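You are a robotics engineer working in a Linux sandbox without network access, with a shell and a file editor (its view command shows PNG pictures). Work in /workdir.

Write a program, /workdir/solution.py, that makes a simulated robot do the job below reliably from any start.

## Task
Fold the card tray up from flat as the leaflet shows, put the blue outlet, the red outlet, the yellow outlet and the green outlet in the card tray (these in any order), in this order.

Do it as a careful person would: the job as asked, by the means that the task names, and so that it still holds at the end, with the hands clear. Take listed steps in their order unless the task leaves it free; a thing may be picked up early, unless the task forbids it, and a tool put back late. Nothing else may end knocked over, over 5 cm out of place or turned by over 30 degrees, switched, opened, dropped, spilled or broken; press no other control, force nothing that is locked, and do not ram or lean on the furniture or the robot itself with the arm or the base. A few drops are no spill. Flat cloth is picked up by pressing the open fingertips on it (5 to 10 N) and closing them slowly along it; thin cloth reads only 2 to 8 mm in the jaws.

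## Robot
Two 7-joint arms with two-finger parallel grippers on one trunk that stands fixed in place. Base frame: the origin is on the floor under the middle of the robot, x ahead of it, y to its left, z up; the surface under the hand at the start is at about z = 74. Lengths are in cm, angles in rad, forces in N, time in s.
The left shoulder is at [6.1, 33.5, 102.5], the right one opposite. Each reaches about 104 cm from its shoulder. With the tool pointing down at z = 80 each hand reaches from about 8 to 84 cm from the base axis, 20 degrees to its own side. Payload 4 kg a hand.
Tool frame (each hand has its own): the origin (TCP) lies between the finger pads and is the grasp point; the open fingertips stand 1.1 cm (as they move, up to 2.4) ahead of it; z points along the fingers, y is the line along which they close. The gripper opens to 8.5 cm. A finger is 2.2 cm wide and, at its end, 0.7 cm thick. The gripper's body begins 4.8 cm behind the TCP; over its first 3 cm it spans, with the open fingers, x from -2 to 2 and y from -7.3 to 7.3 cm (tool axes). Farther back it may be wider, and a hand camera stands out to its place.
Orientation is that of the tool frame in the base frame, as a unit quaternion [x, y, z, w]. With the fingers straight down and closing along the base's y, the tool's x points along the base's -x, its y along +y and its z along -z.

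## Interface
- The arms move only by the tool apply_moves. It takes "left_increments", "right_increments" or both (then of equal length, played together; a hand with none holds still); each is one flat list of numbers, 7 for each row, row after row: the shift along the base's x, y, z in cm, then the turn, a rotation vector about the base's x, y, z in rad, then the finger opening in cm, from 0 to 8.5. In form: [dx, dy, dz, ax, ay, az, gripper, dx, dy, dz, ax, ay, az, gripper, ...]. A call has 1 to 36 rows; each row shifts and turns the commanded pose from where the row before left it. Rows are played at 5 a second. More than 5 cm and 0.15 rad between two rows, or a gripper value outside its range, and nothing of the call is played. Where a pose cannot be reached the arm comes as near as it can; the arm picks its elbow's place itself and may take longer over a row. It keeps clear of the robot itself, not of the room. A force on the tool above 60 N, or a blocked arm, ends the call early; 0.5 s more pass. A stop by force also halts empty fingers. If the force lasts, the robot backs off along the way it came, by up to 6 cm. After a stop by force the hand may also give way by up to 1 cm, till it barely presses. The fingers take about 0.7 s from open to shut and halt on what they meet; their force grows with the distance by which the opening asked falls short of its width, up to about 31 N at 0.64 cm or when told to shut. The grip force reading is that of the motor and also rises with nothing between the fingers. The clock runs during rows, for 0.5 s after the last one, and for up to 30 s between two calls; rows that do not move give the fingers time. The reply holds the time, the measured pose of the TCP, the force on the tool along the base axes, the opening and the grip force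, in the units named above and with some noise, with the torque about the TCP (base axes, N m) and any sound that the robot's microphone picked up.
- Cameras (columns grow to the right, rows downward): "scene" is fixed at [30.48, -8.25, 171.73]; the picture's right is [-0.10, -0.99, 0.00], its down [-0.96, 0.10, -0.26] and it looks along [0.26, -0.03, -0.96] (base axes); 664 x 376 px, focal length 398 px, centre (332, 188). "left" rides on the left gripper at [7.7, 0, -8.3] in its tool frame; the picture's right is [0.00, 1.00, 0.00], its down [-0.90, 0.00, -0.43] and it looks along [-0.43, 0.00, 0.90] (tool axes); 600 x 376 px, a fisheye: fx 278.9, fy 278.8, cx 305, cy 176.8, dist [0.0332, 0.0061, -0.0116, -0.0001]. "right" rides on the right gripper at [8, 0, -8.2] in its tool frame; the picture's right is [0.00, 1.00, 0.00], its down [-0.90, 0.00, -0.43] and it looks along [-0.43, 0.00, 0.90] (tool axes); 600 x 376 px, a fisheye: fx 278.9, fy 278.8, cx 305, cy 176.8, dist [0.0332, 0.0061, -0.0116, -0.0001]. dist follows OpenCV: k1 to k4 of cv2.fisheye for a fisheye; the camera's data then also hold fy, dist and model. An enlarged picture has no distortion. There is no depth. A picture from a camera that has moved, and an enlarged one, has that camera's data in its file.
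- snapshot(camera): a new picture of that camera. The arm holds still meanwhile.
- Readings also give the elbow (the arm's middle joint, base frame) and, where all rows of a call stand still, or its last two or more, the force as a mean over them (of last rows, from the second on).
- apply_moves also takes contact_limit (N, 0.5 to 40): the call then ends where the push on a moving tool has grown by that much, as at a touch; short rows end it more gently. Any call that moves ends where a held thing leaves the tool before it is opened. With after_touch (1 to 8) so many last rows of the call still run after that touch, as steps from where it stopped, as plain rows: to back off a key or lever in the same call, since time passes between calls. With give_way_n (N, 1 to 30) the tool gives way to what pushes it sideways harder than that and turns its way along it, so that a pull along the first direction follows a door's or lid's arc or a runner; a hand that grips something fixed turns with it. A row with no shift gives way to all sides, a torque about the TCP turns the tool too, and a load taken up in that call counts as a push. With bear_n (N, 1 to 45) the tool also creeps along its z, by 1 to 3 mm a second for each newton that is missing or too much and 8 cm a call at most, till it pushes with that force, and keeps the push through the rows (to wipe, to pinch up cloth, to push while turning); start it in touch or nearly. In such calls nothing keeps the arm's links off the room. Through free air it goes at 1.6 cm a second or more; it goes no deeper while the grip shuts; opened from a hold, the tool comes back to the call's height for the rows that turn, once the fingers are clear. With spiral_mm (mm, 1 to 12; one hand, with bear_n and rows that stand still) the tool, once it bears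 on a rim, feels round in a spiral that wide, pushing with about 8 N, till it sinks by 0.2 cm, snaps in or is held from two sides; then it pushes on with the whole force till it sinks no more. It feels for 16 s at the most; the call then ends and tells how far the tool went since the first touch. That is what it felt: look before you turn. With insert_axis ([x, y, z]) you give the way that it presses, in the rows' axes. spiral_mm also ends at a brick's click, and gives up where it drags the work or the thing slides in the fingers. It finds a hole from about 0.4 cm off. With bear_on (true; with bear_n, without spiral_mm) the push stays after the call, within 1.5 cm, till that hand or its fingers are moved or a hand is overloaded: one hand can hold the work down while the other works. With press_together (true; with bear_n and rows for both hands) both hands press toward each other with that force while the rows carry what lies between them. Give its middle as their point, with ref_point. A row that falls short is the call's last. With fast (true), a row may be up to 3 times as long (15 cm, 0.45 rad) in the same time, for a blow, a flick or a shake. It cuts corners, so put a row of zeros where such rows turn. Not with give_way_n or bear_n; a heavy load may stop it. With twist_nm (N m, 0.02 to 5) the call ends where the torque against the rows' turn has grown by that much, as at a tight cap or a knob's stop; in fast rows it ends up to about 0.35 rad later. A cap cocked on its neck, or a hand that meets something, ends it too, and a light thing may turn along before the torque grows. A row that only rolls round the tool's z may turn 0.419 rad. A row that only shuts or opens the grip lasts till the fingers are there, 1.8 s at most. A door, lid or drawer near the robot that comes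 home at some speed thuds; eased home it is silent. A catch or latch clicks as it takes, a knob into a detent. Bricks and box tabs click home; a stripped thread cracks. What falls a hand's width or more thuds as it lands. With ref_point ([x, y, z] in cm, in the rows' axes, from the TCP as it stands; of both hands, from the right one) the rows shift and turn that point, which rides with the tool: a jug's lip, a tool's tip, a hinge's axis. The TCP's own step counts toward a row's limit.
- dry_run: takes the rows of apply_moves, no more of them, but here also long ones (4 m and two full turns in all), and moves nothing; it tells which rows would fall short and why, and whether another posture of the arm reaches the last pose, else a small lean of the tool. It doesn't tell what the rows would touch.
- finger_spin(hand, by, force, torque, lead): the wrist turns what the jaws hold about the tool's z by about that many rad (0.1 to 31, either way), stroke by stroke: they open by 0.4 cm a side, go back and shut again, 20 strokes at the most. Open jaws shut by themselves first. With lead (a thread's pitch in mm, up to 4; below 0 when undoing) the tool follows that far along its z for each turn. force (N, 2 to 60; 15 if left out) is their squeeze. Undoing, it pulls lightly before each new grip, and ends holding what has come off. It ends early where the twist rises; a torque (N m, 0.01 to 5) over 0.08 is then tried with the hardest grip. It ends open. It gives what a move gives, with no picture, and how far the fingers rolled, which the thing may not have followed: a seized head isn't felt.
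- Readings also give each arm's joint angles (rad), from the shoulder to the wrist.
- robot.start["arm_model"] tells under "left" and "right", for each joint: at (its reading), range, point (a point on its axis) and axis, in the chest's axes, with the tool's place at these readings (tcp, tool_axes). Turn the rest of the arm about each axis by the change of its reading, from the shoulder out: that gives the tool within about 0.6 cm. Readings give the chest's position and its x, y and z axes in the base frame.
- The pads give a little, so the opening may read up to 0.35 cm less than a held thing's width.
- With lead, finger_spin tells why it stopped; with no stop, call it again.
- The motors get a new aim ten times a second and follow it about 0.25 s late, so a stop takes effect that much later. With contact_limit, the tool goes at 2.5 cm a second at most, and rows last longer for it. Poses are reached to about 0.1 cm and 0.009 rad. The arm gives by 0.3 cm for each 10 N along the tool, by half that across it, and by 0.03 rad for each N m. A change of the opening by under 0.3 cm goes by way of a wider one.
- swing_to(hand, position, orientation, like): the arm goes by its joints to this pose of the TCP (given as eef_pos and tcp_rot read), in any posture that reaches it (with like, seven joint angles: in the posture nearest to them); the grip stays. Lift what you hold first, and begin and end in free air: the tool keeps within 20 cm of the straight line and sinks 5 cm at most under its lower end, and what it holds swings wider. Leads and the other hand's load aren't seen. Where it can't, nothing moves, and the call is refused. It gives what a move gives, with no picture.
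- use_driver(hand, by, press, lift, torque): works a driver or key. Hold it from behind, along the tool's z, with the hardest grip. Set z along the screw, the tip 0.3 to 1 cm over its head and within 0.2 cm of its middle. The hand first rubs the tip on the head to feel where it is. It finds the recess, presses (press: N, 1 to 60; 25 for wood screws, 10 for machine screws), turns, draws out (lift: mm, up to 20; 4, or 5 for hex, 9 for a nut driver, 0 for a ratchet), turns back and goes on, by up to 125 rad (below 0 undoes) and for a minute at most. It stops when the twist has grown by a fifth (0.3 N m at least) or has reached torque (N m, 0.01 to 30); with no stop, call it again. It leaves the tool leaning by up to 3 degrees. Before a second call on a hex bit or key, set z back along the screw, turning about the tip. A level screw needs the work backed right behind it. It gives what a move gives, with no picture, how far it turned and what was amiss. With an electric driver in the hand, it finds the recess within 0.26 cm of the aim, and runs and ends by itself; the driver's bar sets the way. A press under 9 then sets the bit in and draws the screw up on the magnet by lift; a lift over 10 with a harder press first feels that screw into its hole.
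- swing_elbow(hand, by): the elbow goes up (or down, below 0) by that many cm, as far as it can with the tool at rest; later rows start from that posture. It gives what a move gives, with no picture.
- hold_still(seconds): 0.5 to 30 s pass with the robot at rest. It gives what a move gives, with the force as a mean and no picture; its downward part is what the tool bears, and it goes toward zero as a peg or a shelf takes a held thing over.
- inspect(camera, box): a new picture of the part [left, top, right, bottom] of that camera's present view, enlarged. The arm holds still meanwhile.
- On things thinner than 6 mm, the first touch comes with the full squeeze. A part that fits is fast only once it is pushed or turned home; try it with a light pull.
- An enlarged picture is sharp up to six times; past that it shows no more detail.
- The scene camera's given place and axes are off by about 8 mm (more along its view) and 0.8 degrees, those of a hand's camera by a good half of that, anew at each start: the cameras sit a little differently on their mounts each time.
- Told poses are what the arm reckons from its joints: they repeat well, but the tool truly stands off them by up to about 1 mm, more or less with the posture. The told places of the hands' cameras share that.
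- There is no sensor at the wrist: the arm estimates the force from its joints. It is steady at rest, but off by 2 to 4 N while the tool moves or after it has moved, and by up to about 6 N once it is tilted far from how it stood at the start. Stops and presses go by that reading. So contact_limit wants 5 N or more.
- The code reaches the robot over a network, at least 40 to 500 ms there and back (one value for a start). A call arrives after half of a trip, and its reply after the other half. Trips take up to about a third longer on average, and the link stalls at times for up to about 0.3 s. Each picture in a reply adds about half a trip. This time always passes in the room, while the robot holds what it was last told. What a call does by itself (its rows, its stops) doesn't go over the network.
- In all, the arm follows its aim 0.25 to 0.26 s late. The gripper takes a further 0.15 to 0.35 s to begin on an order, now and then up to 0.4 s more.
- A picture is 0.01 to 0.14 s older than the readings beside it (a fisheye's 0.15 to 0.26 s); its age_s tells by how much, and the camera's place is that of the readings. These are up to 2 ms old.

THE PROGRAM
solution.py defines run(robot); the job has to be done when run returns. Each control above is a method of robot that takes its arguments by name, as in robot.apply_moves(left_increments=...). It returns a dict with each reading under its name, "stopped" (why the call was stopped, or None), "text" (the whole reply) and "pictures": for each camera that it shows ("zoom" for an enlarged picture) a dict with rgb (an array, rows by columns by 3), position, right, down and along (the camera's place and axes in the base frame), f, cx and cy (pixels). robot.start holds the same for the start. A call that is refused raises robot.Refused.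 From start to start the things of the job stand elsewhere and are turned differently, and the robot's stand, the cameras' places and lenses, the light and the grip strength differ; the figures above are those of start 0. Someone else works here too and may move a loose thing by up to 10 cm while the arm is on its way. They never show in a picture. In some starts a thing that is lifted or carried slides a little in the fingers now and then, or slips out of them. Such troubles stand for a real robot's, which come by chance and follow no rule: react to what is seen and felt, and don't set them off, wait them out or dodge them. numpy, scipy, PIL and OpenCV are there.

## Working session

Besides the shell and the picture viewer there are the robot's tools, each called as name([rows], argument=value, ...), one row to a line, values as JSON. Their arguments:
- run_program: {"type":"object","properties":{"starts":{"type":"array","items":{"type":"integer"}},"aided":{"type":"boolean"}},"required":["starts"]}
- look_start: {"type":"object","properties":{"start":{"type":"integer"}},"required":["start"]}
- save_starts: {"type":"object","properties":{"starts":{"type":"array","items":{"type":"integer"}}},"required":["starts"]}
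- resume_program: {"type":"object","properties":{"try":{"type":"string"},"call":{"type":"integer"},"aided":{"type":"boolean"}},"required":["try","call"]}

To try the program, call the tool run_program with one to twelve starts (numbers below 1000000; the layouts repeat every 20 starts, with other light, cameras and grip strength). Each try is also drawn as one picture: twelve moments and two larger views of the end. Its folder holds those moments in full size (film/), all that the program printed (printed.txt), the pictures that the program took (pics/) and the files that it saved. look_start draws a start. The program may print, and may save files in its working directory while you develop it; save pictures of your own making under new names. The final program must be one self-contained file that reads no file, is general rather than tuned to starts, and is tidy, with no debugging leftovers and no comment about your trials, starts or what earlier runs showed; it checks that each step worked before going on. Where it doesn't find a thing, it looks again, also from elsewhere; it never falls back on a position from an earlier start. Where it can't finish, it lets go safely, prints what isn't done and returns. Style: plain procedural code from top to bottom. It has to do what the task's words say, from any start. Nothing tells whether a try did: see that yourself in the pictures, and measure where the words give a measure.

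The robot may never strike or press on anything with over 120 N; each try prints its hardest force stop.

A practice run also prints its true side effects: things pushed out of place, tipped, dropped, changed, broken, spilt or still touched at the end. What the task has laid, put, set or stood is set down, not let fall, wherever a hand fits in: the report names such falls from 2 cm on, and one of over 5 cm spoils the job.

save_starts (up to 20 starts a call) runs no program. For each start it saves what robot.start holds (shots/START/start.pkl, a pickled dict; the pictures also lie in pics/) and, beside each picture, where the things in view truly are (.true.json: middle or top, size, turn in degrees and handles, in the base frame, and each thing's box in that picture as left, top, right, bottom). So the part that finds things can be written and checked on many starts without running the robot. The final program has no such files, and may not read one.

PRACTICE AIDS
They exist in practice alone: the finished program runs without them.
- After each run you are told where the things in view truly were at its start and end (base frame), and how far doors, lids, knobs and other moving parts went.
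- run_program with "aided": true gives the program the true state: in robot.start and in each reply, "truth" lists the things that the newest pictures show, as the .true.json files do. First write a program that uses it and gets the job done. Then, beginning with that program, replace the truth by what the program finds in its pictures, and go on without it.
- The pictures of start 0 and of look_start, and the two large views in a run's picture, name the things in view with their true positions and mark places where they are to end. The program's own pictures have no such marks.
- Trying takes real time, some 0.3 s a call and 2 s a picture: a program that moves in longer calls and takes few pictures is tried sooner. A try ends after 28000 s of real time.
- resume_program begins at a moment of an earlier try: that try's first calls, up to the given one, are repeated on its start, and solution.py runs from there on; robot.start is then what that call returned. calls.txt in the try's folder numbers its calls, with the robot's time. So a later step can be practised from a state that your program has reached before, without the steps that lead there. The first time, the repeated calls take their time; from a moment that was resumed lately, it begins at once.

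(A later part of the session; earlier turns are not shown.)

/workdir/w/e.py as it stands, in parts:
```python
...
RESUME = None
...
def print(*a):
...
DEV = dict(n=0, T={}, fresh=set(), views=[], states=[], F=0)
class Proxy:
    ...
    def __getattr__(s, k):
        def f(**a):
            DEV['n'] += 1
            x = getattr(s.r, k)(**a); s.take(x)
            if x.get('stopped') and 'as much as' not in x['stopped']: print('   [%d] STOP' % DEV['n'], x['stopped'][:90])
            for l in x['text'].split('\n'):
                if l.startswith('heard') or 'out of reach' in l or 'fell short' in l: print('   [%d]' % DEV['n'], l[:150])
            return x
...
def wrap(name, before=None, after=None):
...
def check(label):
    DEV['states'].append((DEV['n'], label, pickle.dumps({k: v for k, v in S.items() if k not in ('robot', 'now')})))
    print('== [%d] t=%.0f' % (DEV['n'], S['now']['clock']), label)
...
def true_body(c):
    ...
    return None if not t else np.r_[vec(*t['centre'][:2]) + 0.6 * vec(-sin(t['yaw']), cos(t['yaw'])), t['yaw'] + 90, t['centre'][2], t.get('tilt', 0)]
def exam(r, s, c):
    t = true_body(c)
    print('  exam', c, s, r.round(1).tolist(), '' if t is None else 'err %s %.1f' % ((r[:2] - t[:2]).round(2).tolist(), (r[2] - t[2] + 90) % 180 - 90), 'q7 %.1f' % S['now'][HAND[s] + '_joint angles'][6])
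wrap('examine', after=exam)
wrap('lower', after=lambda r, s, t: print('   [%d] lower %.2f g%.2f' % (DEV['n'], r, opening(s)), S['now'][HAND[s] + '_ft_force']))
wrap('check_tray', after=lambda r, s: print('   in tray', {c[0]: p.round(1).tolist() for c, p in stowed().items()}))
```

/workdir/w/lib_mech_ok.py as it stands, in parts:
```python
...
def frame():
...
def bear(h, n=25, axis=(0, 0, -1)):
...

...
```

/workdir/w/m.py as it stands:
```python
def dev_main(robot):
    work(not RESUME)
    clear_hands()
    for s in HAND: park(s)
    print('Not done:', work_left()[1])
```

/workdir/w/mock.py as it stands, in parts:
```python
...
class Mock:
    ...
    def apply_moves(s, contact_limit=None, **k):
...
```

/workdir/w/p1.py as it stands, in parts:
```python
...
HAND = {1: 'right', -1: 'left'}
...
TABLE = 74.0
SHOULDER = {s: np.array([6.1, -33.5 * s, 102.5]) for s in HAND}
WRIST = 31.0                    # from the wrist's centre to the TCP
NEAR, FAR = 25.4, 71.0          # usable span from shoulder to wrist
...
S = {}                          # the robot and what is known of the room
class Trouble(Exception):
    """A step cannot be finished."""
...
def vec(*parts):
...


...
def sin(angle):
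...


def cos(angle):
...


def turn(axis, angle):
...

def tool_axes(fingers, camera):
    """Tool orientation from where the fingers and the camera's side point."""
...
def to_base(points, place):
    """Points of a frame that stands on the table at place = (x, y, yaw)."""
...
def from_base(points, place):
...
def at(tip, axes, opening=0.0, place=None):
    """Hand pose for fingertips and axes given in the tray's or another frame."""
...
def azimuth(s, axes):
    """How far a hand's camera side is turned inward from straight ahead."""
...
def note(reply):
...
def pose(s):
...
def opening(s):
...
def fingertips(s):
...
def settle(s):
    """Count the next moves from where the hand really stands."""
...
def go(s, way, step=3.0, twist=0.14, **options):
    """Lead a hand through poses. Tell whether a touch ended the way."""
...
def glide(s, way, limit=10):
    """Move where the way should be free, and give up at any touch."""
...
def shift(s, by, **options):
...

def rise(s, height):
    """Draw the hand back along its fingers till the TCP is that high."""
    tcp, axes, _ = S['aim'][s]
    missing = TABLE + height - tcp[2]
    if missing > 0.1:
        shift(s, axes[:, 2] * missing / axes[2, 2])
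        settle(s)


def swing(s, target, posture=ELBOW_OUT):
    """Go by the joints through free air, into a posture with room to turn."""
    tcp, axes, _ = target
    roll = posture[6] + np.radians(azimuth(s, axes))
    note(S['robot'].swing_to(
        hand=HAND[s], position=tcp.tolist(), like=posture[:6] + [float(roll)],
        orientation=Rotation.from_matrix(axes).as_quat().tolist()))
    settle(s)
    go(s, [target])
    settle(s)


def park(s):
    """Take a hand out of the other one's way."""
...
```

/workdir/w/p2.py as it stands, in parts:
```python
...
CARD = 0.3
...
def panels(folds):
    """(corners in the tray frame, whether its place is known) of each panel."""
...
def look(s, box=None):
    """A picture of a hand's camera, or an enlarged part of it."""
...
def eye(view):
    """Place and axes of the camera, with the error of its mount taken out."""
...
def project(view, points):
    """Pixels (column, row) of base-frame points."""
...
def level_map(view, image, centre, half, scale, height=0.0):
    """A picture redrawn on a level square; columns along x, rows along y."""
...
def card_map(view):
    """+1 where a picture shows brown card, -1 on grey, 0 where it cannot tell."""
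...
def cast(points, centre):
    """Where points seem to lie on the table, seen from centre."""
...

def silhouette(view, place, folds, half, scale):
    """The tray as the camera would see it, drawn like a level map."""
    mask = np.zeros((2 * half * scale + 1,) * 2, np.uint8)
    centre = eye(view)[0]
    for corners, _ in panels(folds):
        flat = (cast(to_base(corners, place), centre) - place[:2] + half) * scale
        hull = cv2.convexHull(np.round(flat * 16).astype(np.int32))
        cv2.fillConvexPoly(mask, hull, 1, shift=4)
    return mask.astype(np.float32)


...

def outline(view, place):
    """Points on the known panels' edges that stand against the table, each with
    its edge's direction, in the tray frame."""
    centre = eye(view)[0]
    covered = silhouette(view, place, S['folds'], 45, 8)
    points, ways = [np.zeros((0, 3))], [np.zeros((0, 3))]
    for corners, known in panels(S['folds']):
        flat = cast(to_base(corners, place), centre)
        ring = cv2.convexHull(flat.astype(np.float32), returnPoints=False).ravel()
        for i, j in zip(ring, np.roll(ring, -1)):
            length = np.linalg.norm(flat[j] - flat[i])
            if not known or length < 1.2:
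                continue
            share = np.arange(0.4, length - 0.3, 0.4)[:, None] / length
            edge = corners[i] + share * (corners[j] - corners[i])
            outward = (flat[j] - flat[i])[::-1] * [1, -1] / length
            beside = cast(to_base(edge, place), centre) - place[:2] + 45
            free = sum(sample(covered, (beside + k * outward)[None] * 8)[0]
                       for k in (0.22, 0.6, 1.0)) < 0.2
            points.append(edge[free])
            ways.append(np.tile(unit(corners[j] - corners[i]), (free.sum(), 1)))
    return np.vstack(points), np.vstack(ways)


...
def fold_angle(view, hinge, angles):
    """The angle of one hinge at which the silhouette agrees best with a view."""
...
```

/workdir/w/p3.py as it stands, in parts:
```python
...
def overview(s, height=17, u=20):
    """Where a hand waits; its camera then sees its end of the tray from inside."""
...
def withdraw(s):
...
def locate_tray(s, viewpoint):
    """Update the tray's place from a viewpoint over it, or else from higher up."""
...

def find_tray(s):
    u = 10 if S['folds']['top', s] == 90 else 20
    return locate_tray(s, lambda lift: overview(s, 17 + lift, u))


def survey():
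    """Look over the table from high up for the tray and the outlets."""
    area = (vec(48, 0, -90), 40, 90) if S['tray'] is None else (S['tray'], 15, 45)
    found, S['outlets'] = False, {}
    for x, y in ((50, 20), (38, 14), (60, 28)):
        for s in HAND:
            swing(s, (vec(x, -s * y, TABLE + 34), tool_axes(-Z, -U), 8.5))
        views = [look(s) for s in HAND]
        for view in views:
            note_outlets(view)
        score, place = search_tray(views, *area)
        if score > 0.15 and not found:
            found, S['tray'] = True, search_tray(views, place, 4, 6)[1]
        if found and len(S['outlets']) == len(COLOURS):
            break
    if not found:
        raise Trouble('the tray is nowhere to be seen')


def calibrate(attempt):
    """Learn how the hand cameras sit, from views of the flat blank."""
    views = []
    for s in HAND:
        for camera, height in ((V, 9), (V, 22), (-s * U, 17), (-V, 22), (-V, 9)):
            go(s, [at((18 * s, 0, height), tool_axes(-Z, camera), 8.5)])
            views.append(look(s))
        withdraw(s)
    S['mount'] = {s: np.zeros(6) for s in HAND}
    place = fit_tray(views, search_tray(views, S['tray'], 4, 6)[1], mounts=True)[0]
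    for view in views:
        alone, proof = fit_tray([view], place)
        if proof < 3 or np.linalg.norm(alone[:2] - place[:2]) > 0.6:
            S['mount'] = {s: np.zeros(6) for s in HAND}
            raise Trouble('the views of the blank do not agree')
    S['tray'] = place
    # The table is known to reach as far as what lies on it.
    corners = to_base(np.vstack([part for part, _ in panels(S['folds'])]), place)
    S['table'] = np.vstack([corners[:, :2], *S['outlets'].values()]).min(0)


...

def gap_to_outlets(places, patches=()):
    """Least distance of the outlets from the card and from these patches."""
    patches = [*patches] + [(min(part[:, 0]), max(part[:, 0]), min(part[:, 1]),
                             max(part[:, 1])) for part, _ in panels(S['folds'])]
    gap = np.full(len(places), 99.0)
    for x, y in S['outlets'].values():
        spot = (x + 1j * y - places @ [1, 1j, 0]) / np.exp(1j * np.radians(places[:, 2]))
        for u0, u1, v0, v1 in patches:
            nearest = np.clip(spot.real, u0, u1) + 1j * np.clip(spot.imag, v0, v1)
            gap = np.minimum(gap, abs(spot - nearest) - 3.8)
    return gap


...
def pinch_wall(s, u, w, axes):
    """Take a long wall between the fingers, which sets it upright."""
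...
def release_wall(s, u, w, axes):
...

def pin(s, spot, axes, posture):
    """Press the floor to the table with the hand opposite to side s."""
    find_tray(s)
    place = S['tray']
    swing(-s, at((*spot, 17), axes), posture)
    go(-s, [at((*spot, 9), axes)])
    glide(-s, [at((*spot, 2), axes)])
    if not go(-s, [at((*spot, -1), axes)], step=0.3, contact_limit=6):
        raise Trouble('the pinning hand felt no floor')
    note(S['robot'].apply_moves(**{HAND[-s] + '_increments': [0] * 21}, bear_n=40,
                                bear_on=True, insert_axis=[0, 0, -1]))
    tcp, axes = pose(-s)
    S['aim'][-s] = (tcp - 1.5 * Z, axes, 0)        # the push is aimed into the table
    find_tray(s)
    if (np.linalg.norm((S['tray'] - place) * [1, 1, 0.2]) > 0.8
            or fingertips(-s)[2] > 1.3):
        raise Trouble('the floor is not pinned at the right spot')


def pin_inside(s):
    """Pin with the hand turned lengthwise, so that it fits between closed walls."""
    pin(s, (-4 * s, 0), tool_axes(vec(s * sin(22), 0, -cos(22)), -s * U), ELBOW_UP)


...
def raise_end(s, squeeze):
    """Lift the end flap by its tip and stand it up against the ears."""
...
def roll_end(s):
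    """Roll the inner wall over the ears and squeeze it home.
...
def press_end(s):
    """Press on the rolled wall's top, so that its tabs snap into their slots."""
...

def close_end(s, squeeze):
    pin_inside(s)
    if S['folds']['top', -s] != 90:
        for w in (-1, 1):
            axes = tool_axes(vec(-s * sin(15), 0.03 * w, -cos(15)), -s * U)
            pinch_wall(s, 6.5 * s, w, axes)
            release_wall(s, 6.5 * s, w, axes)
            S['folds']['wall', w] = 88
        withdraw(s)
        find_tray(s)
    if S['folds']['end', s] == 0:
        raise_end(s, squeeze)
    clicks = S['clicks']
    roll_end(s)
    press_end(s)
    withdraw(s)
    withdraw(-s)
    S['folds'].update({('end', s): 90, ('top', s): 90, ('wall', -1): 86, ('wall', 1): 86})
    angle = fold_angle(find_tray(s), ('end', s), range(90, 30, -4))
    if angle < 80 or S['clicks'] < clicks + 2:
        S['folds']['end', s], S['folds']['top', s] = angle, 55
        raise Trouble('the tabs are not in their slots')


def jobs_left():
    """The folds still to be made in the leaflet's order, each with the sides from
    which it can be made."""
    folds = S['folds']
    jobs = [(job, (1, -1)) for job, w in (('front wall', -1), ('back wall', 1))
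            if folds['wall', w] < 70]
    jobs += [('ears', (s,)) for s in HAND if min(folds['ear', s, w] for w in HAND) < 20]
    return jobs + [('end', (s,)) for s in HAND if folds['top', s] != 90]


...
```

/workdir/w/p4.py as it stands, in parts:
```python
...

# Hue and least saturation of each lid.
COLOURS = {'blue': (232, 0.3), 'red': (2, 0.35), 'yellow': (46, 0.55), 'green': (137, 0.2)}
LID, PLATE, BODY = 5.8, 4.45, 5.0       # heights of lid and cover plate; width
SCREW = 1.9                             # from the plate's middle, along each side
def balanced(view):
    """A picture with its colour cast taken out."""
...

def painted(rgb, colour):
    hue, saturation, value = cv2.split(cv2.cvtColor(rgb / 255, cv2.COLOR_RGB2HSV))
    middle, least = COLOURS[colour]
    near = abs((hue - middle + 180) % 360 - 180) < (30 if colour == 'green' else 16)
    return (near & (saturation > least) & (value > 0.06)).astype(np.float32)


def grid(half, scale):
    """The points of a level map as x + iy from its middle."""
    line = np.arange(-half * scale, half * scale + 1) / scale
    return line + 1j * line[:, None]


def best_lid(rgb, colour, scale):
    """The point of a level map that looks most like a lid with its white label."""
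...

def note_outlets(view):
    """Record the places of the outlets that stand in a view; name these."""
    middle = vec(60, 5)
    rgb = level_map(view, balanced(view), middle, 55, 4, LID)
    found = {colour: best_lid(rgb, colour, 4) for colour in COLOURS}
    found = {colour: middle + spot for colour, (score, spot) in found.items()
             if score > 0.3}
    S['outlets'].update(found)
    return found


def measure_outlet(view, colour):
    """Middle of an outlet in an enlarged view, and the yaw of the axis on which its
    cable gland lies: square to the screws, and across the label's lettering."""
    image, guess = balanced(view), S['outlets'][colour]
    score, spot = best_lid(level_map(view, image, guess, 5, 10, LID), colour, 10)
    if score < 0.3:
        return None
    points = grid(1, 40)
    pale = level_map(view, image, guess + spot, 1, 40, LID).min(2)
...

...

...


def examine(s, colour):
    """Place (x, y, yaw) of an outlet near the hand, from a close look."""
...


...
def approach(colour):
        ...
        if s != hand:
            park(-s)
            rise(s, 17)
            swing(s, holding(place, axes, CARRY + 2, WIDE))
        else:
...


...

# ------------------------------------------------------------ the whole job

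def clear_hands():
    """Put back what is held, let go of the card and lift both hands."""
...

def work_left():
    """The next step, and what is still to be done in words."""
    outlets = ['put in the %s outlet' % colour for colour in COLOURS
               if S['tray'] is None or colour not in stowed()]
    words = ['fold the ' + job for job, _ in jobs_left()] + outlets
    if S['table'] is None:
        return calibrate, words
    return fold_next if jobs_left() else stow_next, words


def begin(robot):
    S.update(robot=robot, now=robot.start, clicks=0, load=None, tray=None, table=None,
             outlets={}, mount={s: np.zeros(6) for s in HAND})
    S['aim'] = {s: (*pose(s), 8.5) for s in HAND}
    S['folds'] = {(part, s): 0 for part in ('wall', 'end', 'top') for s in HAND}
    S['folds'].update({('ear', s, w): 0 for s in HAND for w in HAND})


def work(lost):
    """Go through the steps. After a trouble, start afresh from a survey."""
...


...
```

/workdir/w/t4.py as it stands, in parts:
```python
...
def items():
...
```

View /workdir/w/a.png

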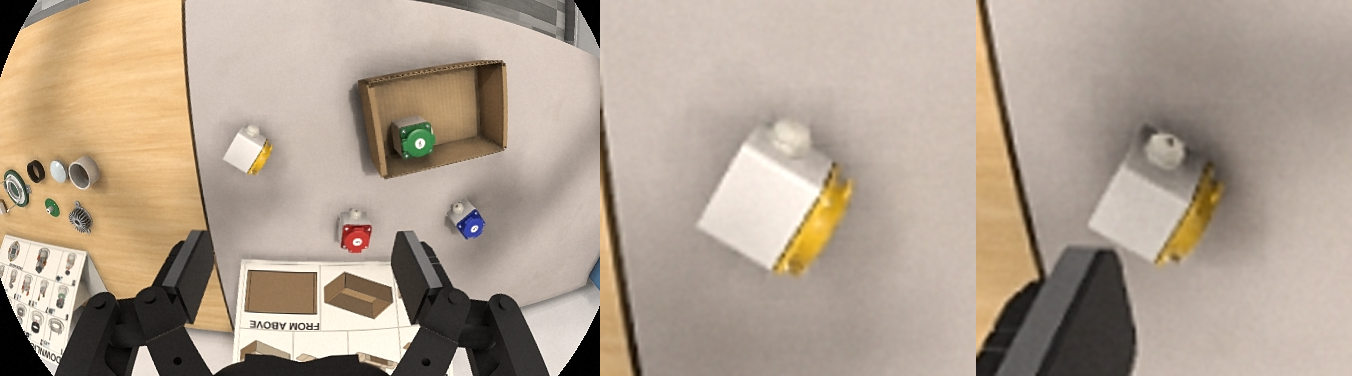

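```bash
cd /workdir; grep -h "lower" runs/03[89]*/log.txt runs/040*/log.txt | awk '{print $3}' | sort -n | uniq -c | awk '{printf "%s:%s ",$2,$1}'; python3 - <<'P'
def sub(f,a,b):
    s=open(f).read(); assert a in s,(f,a); open(f,'w').write(s.replace(a,b))
def cut(f,a,b,new):
    s=open(f).read(); i=s.index(a); j=s.index(b,i) if b else len(s); open(f,'w').write(s[:i]+new+s[j:])
# ---- p1
cut('w/p1.py','def rise','def swing','''def rise(s, height):
    """Draw the hand back along its fingers till the TCP is that high; a wrist that
    has turned nearly to its end turns back a little."""
    tcp, axes, grip = S['aim'][s]
    missing = TABLE + height - tcp[2]
    roll = S['now'][HAND[s] + '_joint angles'][6]
    if missing > 0.1:
        back = turn(Z, -15 * s * np.sign(roll) * (abs(roll) > 2.95))
        go(s, [(tcp + axes[:, 2] * missing / axes[2, 2], back @ axes, grip)])
        settle(s)


''')
# ---- p2
cut('w/p2.py','def silhouette','def outline','''def drawing(view, place, parts, half, scale):
    """Convex parts (corners, shade) as the camera would see them, one over the
    other, drawn like a level map round place."""
    mask = np.zeros((2 * half * scale + 1,) * 2, np.uint8)
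    centre = eye(view)[0]
    for corners, shade in parts:
        flat = (cast(to_base(corners, place), centre) - place[:2] + half) * scale
        hull = cv2.convexHull(np.round(flat * 16).astype(np.int32))
        cv2.fillConvexPoly(mask, hull, shade, shift=4)
    return mask.astype(np.float32)


def silhouette(view, place, folds, half, scale):
    return drawing(view, place, [(part, 1) for part, _ in panels(folds)], half, scale)


def search(views, maps, template, place, turns, scale):
    """Slide and turn a template over the views' level maps round place. Gives the
    best score and its place."""
    best = (-np.inf, place)
    for yaw in place[2] + turns:
        score = sum(cv2.matchTemplate(seen, template(view, vec(*place[:2], yaw)),
                                      cv2.TM_CCORR) for view, seen in zip(views, maps))
        _, top, _, spot = cv2.minMaxLoc(score / len(views))
        if top > best[0]:
            best = (top, vec(*place[:2] + (vec(*spot) - len(score) // 2) / scale, yaw))
    return best


def search_tray(views, place, reach, swivel):
    def rim(view, place):
        mask = silhouette(view, place, S['folds'], 32, 2)
        mask -= cv2.blur(mask, (9, 9))
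        return mask / abs(mask).sum()

    maps = [level_map(view, card_map(view), place, 32 + reach, 2) for view in views]
    return search(views, maps, rim, place, np.arange(-swivel, swivel + 1, 3), 2)


''')
# ---- p3
cut('w/p3.py','def find_tray','def calibrate','''def find_tray(s):
    """Look at one end of the tray, or at the other if this one is half folded."""
    if 0 < S['folds']['top', s] < 90:
        s = -s
    u = 10 if S['folds']['top', s] == 90 else 20
    return locate_tray(s, lambda lift: overview(s, 17 + lift, u))


def survey():
    """Look over the table from high up for the tray and the outlets."""
    area = (vec(48, 0, -90), 40, 90) if S['tray'] is None else (S['tray'], 15, 45)
    found, S['outlets'], S['views'] = False, {}, []
    for x, y in ((50, 20), (38, 14), (60, 28)):
        for s in HAND:
            swing(s, (vec(x, -s * y, TABLE + 34), tool_axes(-Z, -U), 8.5))
        views = [look(s) for s in HAND]
        S['views'] += views
        for view in views:
            note_outlets(view)
        score, place = search_tray(views, *area)
        if score > 0.15 and not found:
            found, S['tray'] = True, search_tray(views, place, 4, 6)[1]
        if found and len({*S['outlets'], *S['stowed']}) == len(COLOURS):
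            break
    if not found:
        raise Trouble('the tray is nowhere to be seen')


''')
sub('w/p3.py','''    park(-s)
    find_tray(s)
''','''    find_tray(s)
    park(-s)
''')
cut('w/p3.py','def pin(','def pin_inside','''def bear(s, force):
    """Have a hand push down with a force till it is next moved."""
    note(S['robot'].apply_moves(**{HAND[s] + '_increments': [0] * 21}, bear_n=force,
                                bear_on=True, insert_axis=[0, 0, -1]))
    tcp, axes = pose(s)
    S['aim'][s] = (tcp - force / 27 * Z, axes, 0)       # it is aimed into the table


def pin(s, spot, axes, posture):
    """Press the floor to the table with the hand opposite to side s."""
    find_tray(s)
    place = S['tray']
    swing(-s, at((*spot, 17), axes), posture)
    go(-s, [at((*spot, 9), axes)])
    glide(-s, [at((*spot, 2), axes)])
    if not go(-s, [at((*spot, -1), axes)], step=0.3, contact_limit=6):
        raise Trouble('the pinning hand felt no floor')
    bear(-s, 40)
    if S['folds']['top', s] == 0:
        find_tray(s)
    if (np.linalg.norm((S['tray'] - place) * [1, 1, 0.2]) > 0.8
            or fingertips(-s)[2] > 1.3):
        raise Trouble('the floor is not pinned at the right spot')


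''')
cut('w/p3.py','def close_end','def jobs_left','''def close_end(s, squeeze):
    folds = S['folds']
    pin_inside(s)
    if folds['top', s] == folds['top', -s] == 0:
        for w in (-1, 1):
            axes = tool_axes(vec(-s * sin(15), 0.03 * w, -cos(15)), -s * U)
            pinch_wall(s, 6.5 * s, w, axes)
            release_wall(s, 6.5 * s, w, axes)
            folds['wall', w] = 88
        withdraw(s)
        find_tray(s)
    if folds['top', s] == 0:
        raise_end(s, squeeze)
    bear(-s, 20)
    roll_end(s)
    press_end(s)
    S['presses'][s] += 1
    withdraw(s)
    withdraw(-s)
    folds.update({('end', s): 90, ('top', s): 90, ('wall', -1): 86, ('wall', 1): 86})
    angle = fold_angle(find_tray(s), ('end', s), range(90, 30, -4))
    # Each tab clicks once; a wall that stays up after three presses holds as well.
    tabs = 2 * sum(folds['top', side] == 90 for side in HAND)
    if angle < 80 or (S['clicks'] < tabs and S['presses'][s] < 3):
        folds['end', s], folds['top', s] = angle, 55
        raise Trouble('the tabs are not in their slots')
    S['clicks'] = tabs


''')
# ---- p4
cut('w/p4.py','# Hue and least','LID, PLATE','''# Hue, its spread and least saturation of each lid.
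COLOURS = {'blue': (232, 16, 0.3), 'red': (2, 14, 0.35), 'yellow': (48, 8, 0.55),
           'green': (137, 30, 0.2)}
MIDDLE, HALF = vec(60, 5), 55           # the square in which outlets are sought
''')
cut('w/p4.py','def painted','def grid','''def painted(rgb, colour):
    hue, saturation, value = cv2.split(cv2.cvtColor(rgb / 255, cv2.COLOR_RGB2HSV))
    middle, spread, least = COLOURS[colour]
    near = abs((hue - middle + 180) % 360 - 180) < spread
    return (near & (saturation > least) & (value > 0.08)).astype(np.float32)


''')
cut('w/p4.py','def note_outlets','def measure_outlet','''def note_outlets(view):
    """Record the places of the outlets that stand in a view."""
    rgb = level_map(view, balanced(view), MIDDLE, HALF, 4, LID)
    for colour in COLOURS:
        score, spot = best_lid(rgb, colour, 4)
        if score > 0.3:
            S['outlets'][colour] = MIDDLE + spot


def patches(view, colour):
    """Where a view shows as much of a colour as an outlet has, standing or not."""
    mask = painted(level_map(view, balanced(view), MIDDLE, HALF, 4, 4.5), colour)
    _, _, sizes, spots = cv2.connectedComponentsWithStats(mask.astype(np.uint8))
    return [MIDDLE - HALF + spot / 4 for spot, area in zip(spots, sizes[:, 4] / 16)
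            if 1.5 < area < 45]


''')
sub('w/p4.py','''    if score < 0.3:
        return None
    points = grid(1, 40)''','''    if score < 0.45:
        return None
    points = grid(1, 40)''')
cut('w/p4.py','def examine','# ------------------------------------------------------------ the whole job','''def measure_fallen(view, colour):
    """Place of an outlet that lies on its side with its lid toward v, from the shape
    of its coloured end in a close view and in those of the survey."""
    def prism(section, *ends):
        return np.array([(u, v, BODY / 2 + z) for u, z in section for v in ends])

    def shape(view, place):
        behind = from_base(view['position'], place)[1] < 1.15
        return drawing(view, place, parts[::-1] if behind else parts, 9, 8)

    def maps(views, place, reach):
        return [painted(level_map(view, balanced(view), place, 9 + reach, 8), colour) - 0.4
                for view in views]

    square = list(product((-BODY / 2, BODY / 2), repeat=2))
    disc = [(1.95 * cos(a), 1.95 * sin(a)) for a in range(0, 360, 30)]
    parts = [(prism(square, -2.9, 1.15), 0), (prism(square, 1.15, 1.55), 1),
             (prism(disc, 1.55, 2.8), 1)]
    place = np.r_[S['outlets'][colour], 0]
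    for views, reach, turns in (([view] * 2 + S['views'], 5, np.arange(0, 360, 10)),
                                ([view], 2, np.arange(-14, 15, 2)),
                                ([view], 1, np.arange(-3, 4))):
        place = search(views, maps(views, place, reach), shape, place, turns, 8)[1]
    seen, drawn = maps([view], place, 0)[0] > 0, shape(view, place) > 0
    return place if (seen & drawn).sum() > 0.5 * (seen | drawn).sum() else None


def examine(s, colour):
    """Place (x, y, yaw) of an outlet near the hand, and whether it has fallen over."""
    view = look(s)
    note_outlets(view)
    lid = vec(*S['outlets'][colour], TABLE + LID)
    pixel = project(view, lid)
    half = 5.5 * view['f'] / np.linalg.norm(lid - view['position'])
    box = np.clip([pixel - half, pixel + half], 0, view['rgb'].shape[1::-1])
    place = measure_outlet(look(s, box.astype(int).ravel().tolist()), colour)
    fallen = place is None and colour in S['handled']
    if fallen:
        place = measure_fallen(view, colour)
    if place is None:
        raise Trouble('the %s outlet is not where the hand looks' % colour)
    S['outlets'][colour] = place[:2]
    return place, fallen


# ------------------------------------------------------ stowing the outlets

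# They fit in two by two with their glands lengthwise, and there is room for the
# fingers only at their ends: so each is held by its upper part, above the gland.
SLOTS = [(4.3, 3.1), (-4.3, 3.1), (4.3, -3.1), (-4.3, -3.1)]
WIDE = 6.6                              # opening that clears an outlet
CARRY = 9.0                             # height that clears the tray's walls


def holding(place, axes, height, grip, spot=(0, 0)):
    """Hand pose for an outlet that stands, or hangs that high, at a spot of a frame."""
    tip = vec(*spot, 4.6 + height) + 1.2 * axes[:, 2]
    return (*at(tip, axes, BODY, place)[:2], grip)


def heading(s, spot):
    """Direction from a shoulder to a spot, counted like the camera's azimuth."""
    x, y = spot[:2] - SHOULDER[s][:2]
    return np.degrees(np.arctan2(s * y, x))


def choose_grip(place):
    """The hand, and its axes in the outlet's frame, that reach it most upright with
    the wrist off its ends and the camera short of the leaflet behind."""
    options = []
    for s, camera, lean, roll in product(HAND, (V, -V), range(-28, 29, 4), (0, -8, 8)):
        axes = turn(V, roll) @ turn(U, lean) @ tool_axes(-Z, camera)
        tcp, tool, _ = holding(place, axes, CARRY, WIDE)
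        span = np.linalg.norm(tcp - WRIST * tool[:, 2] - SHOULDER[s])
        ahead = (tool @ vec(11, 0, -9.5))[0] + 3 * abs(tool[0, 1])
        if 3 < azimuth(s, tool) - heading(s, place) < 186:
            cost = (abs(lean) + 3 * abs(roll) + 0.1 * span
                    + 30 * max(span - FAR - 1, 0) + 10 * max(ahead - 9, 0))
            options.append((cost, s, axes))
    return min(options, key=lambda option: option[0])[1:]


def approach(colour):
    """Bring an open hand over an outlet, turned to suit it, till it is seen to stay."""
    spot = S['outlets'][colour]
    s = 1 if spot[1] < 0 else -1
    place = np.r_[spot, s * (heading(s, spot) + 75)]
    hand = None
    for _ in range(6):
        s, axes = choose_grip(place)
        if s != hand:
            park(-s)
            rise(s, 17)
            swing(s, holding(place, axes, CARRY + 2, WIDE))
        else:
            go(s, [holding(place, axes, 5.5, WIDE)])
            settle(s)
        seen, fallen = examine(s, colour)
        change = np.r_[seen[:2] - place[:2], ((seen[2] - place[2] + 90) % 180 - 90) / 10]
        place = np.r_[seen[:2], place[2] + 10 * change[2]]
        if s == hand and np.linalg.norm(change) < 0.8:
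            return s, place, axes, fallen
        hand = s
    raise Trouble('the %s outlet does not stay in its place' % colour)


def lower(s, target):
    """Go down till a touch that lasts. Tell how far above the target that was."""
    for _ in range(4):
        height = pose(s)[0][2]
        if not go(s, [target], step=0.3, contact_limit=6) or pose(s)[0][2] > height - 0.4:
            break
        if pose(s)[0][2] < target[0][2] + 1.2:
            break
    return pose(s)[0][2] - target[0][2]


def set_grip(s, grip):
    go(s, [(*S['aim'][s][:2], grip)] * 8)


def let_go(s):
    """Open the fingers round an outlet that stands, and draw them up past it."""
    S['load'] = None
    settle(s)
    set_grip(s, WIDE - 0.2)
    shift(s, 6 * Z, step=1)
    rise(s, 17)


def in_tray(spot):
    return np.all(abs(from_base(vec(*spot, TABLE), S['tray'])[:2]) < (9.5, 6.5))


def free_slot(colour):
    """The slot with most room from the other outlets in the tray."""
    others = {**S['stowed'], **{
        other: from_base(vec(*spot, TABLE), S['tray'])[:2]
        for other, spot in S['outlets'].items() if other != colour and in_tray(spot)}}
    return max(map(np.array, SLOTS), key=lambda slot: min(
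        [4.5] + [abs(spot - slot).max() for spot in others.values()]))


def stow(colour):
    s, place, axes, fallen = approach(colour)
    extra = 0.4 * fallen                # on its side, its gland may lie that much higher
    if lower(s, holding(place, axes, extra, WIDE)) > 0.6:
        raise Trouble('the fingers do not pass down beside the %s outlet' % colour)
    S['handled'][colour] = place[:2]
    set_grip(s, 0)
    if abs(opening(s) - BODY) > 0.6:
        raise Trouble('the %s outlet is not squarely between the fingers' % colour)
    S['load'] = (s, holding(place, axes, extra, 0))
    shift(s, CARRY * Z, step=1.5)

    # The pads have set the outlet square to them; take the nearer way round.
    axes = tool_axes(axes[:, 2] * [0, 1, 1], axes[:, 0] * [0, 1, 1])
    axes = max((axes, turn(Z, 180) @ axes), key=lambda axes: np.sum(
        turn(Z, S['tray'][2]) @ axes * pose(s)[1]))
    locate_tray(s, lambda lift: holding(S['tray'], axes, extra + CARRY + lift, 0))
    slot = free_slot(colour)
    go(s, [holding(S['tray'], axes, extra + CARRY, 0, slot)], step=2)
    if abs(opening(s) - BODY) > 1.2:
        raise Trouble('the %s outlet is no longer in the fingers' % colour)
    if lower(s, holding(S['tray'], axes, extra + CARD - 0.8, 0, slot)) > 2.8:
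        raise Trouble('the %s outlet does not reach the floor of the tray' % colour)
    let_go(s)
    S['stowed'][colour] = slot
    check_tray(s, V * np.sign(axes[1, 0]))


def check_tray(s, camera):
    """See that all the outlets put in the tray are there."""
    view = locate_tray(s, lambda lift: at(vec(0, 0, 20 + lift) - 3 * camera,
                                          tool_axes(-Z, camera), 8.5))
    missing = [colour for colour in S['stowed']
               if not any(map(in_tray, patches(view, colour)))]
    for colour in missing:
        del S['stowed'][colour]
    if missing:
        raise Trouble('the %s outlet is not to be seen in the tray' % missing[0])


def stow_next(attempt):
    """Stow one more outlet: first one that has slipped, else the farthest."""
    left = [colour for colour in COLOURS if colour not in S['stowed']]
    for colour in left:
        if colour in S['handled'] and colour not in S['outlets']:
            spots = [spot for view in S['views'] for spot in patches(view, colour)]
            between = (S['handled'][colour] + S['tray'][:2]) / 2
            if spots:
                S['outlets'][colour] = min(spots, key=lambda p: np.linalg.norm(p - between))
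    seen = [colour for colour in left if colour in S['outlets']]
    if not seen:
        raise Trouble('the %s outlet is nowhere to be seen' % left[0])
    seen.sort(key=lambda colour: (colour not in S['handled'], -S['outlets'][colour][0]))
    stow(seen[attempt // 2 % len(seen)])


''')
cut('w/p4.py','def work_left','def work(','''def work_left():
    """The next step, and what is still to be done in words."""
    words = ['fold the ' + job for job, _ in jobs_left()] + [
        'put in the %s outlet' % colour for colour in COLOURS if colour not in S['stowed']]
    if S['table'] is None:
        return calibrate, words
    return fold_next if jobs_left() else stow_next, words


def begin(robot):
    S.update(robot=robot, now=robot.start, clicks=0, presses=dict.fromkeys(HAND, 0),
             load=None, tray=None, table=None, outlets={}, handled={}, stowed={},
             mount={s: np.zeros(6) for s in HAND})
    S['aim'] = {s: (*pose(s), 8.5) for s in HAND}
    S['folds'] = {(part, s): 0 for part in ('wall', 'end', 'top') for s in HAND}
    S['folds'].update({('ear', s, w): 0 for s in HAND for w in HAND})


''')
sub('w/p4.py',"            between = (S['handled']","            midway = (S['handled']"); sub('w/p4.py',"norm(p - between)","norm(p - midway)")
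sub('w/p3.py',"def gap_to_outlets(places, patches=()):","def gap_to_outlets(places, areas=()):")
sub('w/p3.py','''from these patches."""
    patches = [*patches] + [(min(part[:, 0]), max(part[:, 0]), min(part[:, 1]),
                             max(part[:, 1])) for part, _ in panels(S['folds'])]''','''from these areas."""
    areas = [*areas] + [(min(part[:, 0]), max(part[:, 0]), min(part[:, 1]),
                         max(part[:, 1])) for part, _ in panels(S['folds'])]''')
sub('w/p3.py',"in patches:","in areas:")
# ---- harness
sub('w/e.py',"if k not in ('robot', 'now')","if k not in ('robot', 'now', 'views')")
sub('w/e.py',"            for l in x['text'].split('\\n'):","""            F = [np.linalg.norm(x.get(h + '_ft_force', 0)) for h in ('left', 'right')]
            if max(F) > 46: print('   [%d] force' % DEV['n'], x['left_ft_force'], x['right_ft_force'])
            for l in x['text'].split('\\n'):""")
cut('w/e.py','def exam(',"wrap('examine'","""def exam(r, s, c):
    t = true_body(c); r, fallen = r
    if fallen: print('  fallen', DEV['T'].get(c + ' outlet'))
    print('  exam', c, s, r.round(1).tolist(), '' if t is None else 'err %s %.1f' % ((r[:2] - t[:2]).round(2).tolist(), (r[2] - t[2] + 90) % 180 - 90), 'q7 %.1f' % S['now'][HAND[s] + '_joint angles'][6])
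""")
cut('w/e.py',"wrap('check_tray'",None,"")
open('w/m.py','w').write('''def dev_main(robot):
    lost = not RESUME
    #SPECIAL
    work(lost)
    clear_hands()
    for s in HAND: park(s)
    print('Not done:', work_left()[1])
''')
P
echo
sh w/mk.sh 040_start60 336; sed -i "s/#SPECIAL/lost = True; DEV['n'] = 352; S['stowed'] = {'green': vec(4.3, 3.1)}; S['handled'] = {'yellow': vec(71.9, -20.3)}/" solution.py
```

```text
-0.11:1 -0.09:1 -0.08:1 -0.07:1 -0.06:1 -0.05:2 -0.04:4 -0.03:1 -0.02:2 -0.01:2 0.00:2 0.01:6 0.02:3 0.03:3 0.05:1 0.07:1 0.08:1 0.09:1 0.74:2 0.75:1 0.76:1 0.78:3 0.79:2 0.81:2 0.82:3 0.83:3 0.84:3 0.85:1 0.86:1 0.87:2 0.88:4 0.89:3 0.91:1 0.92:1 
(336, "stow('yellow',)")
```

resume_program(try="040_start60", call=352, aided=true)

```text
start 60: the program ran to its end; ended at 1257 s after 143 calls; force stops 0; side effects: none; picture: runs/041_start60/film.png
truly, at the start (base frame, cm): card tray middle [49.2, -6.3, 74.1], turned -57.0 degrees; blue outlet middle [69.3, 11.7, 76.9], turned -44.0 degrees; card tray inside top [49.5, -6.0, 74.3], turned -57.0 degrees; red outlet middle [70.5, -10.8, 76.9], turned -93.0 degrees; yellow outlet middle [72.0, -19.6, 76.9], turned 168.0 degrees; green outlet middle [73.7, -30.9, 76.9], turned -110.0 degrees; card tray left back ear middle [50.1, 10.5, 74.1], turned to 0.0 degrees (shut 90.0, open 0.0); card tray left outer wall middle [41.4, 5.7, 74.1], turned to 0.0 degrees (shut 90.0, open 0.0); card tray left wall top middle [39.4, 8.8, 74.1], turned to 0.0 degrees (shut 90.0, open 0.0); card tray back wall middle [57.6, -0.8, 74.1], turned to 0.0 degrees (shut 90.0, open 0.0); card tray left inner wall middle [37.3, 11.9, 74.1], turned to 0.0 degrees (shut 90.0, open 0.0);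 card tray right front ear middle [48.2, -23.0, 74.1], turned to 0.0 degrees (shut 90.0, open 0.0); card tray left front ear middle [33.5, -0.4, 74.1], turned to 0.0 degrees (shut 90.0, open 0.0); card tray right inner wall middle [61.0, -24.4, 74.1], turned to 0.0 degrees (shut 90.0, open 0.0); card tray right wall top middle [59.0, -21.3, 74.1], turned to 0.0 degrees (shut 90.0, open 0.0); card tray right outer wall middle [57.0, -18.2, 74.1], turned to 0.0 degrees (shut 90.0, open 0.0)
truly, at the end (base frame, cm): card tray middle [49.5, 0.6, 74.1], turned -76.0 degrees; blue outlet middle [45.6, 3.2, 77.2], turned 14.0 degrees; card tray inside top [49.9, 0.7, 74.3], turned -76.0 degrees; red outlet middle [47.3, -3.8, 77.2], turned -165.0 degrees; yellow outlet middle [51.0, 5.8, 76.8], turned 28.0 degrees; green outlet middle [53.5, -2.3, 77.2], turned -165.0 degrees; lamp barrel middle [60.4, -63.5, 75.6], turned -90.0 degrees; frosted lens middle [60.4, -72.5, 75.2], turned -90.0 degrees
truly, parts that move: card tray left back ear turns from 90 (shut) to 0 (open) degrees: 0 at the start, -27.9 to 144.1 on the way, 89.6 at the end; card tray left outer wall turns from 90 (shut) to 0 (open) degrees: 0 at the start, 0 to 90.4 on the way, 89.6 at the end; card tray left wall top turns from 90 (shut) to 0 (open) degrees: 0 at the start, -0.1 to 97.9 on the way, 86.9 at the end; card tray back wall turns from 90 (shut) to 0 (open) degrees: 0 at the start, 0 to 147.2 on the way, 86.6 at the end; card tray left inner wall turns from 90 (shut) to 0 (open) degrees: 0 at the start, 0 to 109.8 on the way, 92.5 at the end; card tray right front ear turns from 90 (shut) to 0 (open) degrees: 0 at the start, -27.2 to 144.3 on the way, 89.6 at the end; card tray left front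 ear turns from 90 (shut) to 0 (open) degrees: 0 at the start, -27.2 to 147 on the way, 89.6 at the end; card tray right inner wall turns from 90 (shut) to 0 (open) degrees: 0 at the start, 0 to 109.7 on the way, 93.1 at the end
[425] Trying again, since the red outlet does not reach the floor of the tray
[495] Not done: []
```

```bash
cd /workdir; ls; ls runs | tail -20; cat w/mk.sh; wc -l w/p*.py w/e.py w/m.py
```

```text
pics
runs
shots
solution.py
start0
w
030_start39
031_start39
032_start39
033_start39
034_start39
035_start39
036_start39
037_start39
038_start41
038_start47
038_start48
039_start42
039_start43
039_start44
039_start48
040_start45
040_start46
040_start49
040_start60
041_start60
cd /workdir
if [ "$1" = final ]; then cat w/p[1-4].py > solution.py; else cat w/p[1-4].py w/e.py w/m.py > solution.py; fi
if [ -n "$2" ]; then python3 - $1 $2 <<'P'
import pickle,sys,base64,glob
st=[x for x in pickle.load(open(glob.glob('runs/%s*/dev.pkl'%sys.argv[1])[0],'rb'))['states'] if x[0]==int(sys.argv[2])][-1]
print(st[:2]); open('solution.py','a').write('\nRESUME=(%d,%r)\n'%(st[0],base64.b64encode(st[2]).decode()))
P
fi
python3 -c "import ast;ast.parse(open('solution.py').read())"
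  210 w/p1.py
  231 w/p2.py
  469 w/p3.py
  357 w/p4.py
   98 w/e.py
    7 w/m.py
 1372 total
```

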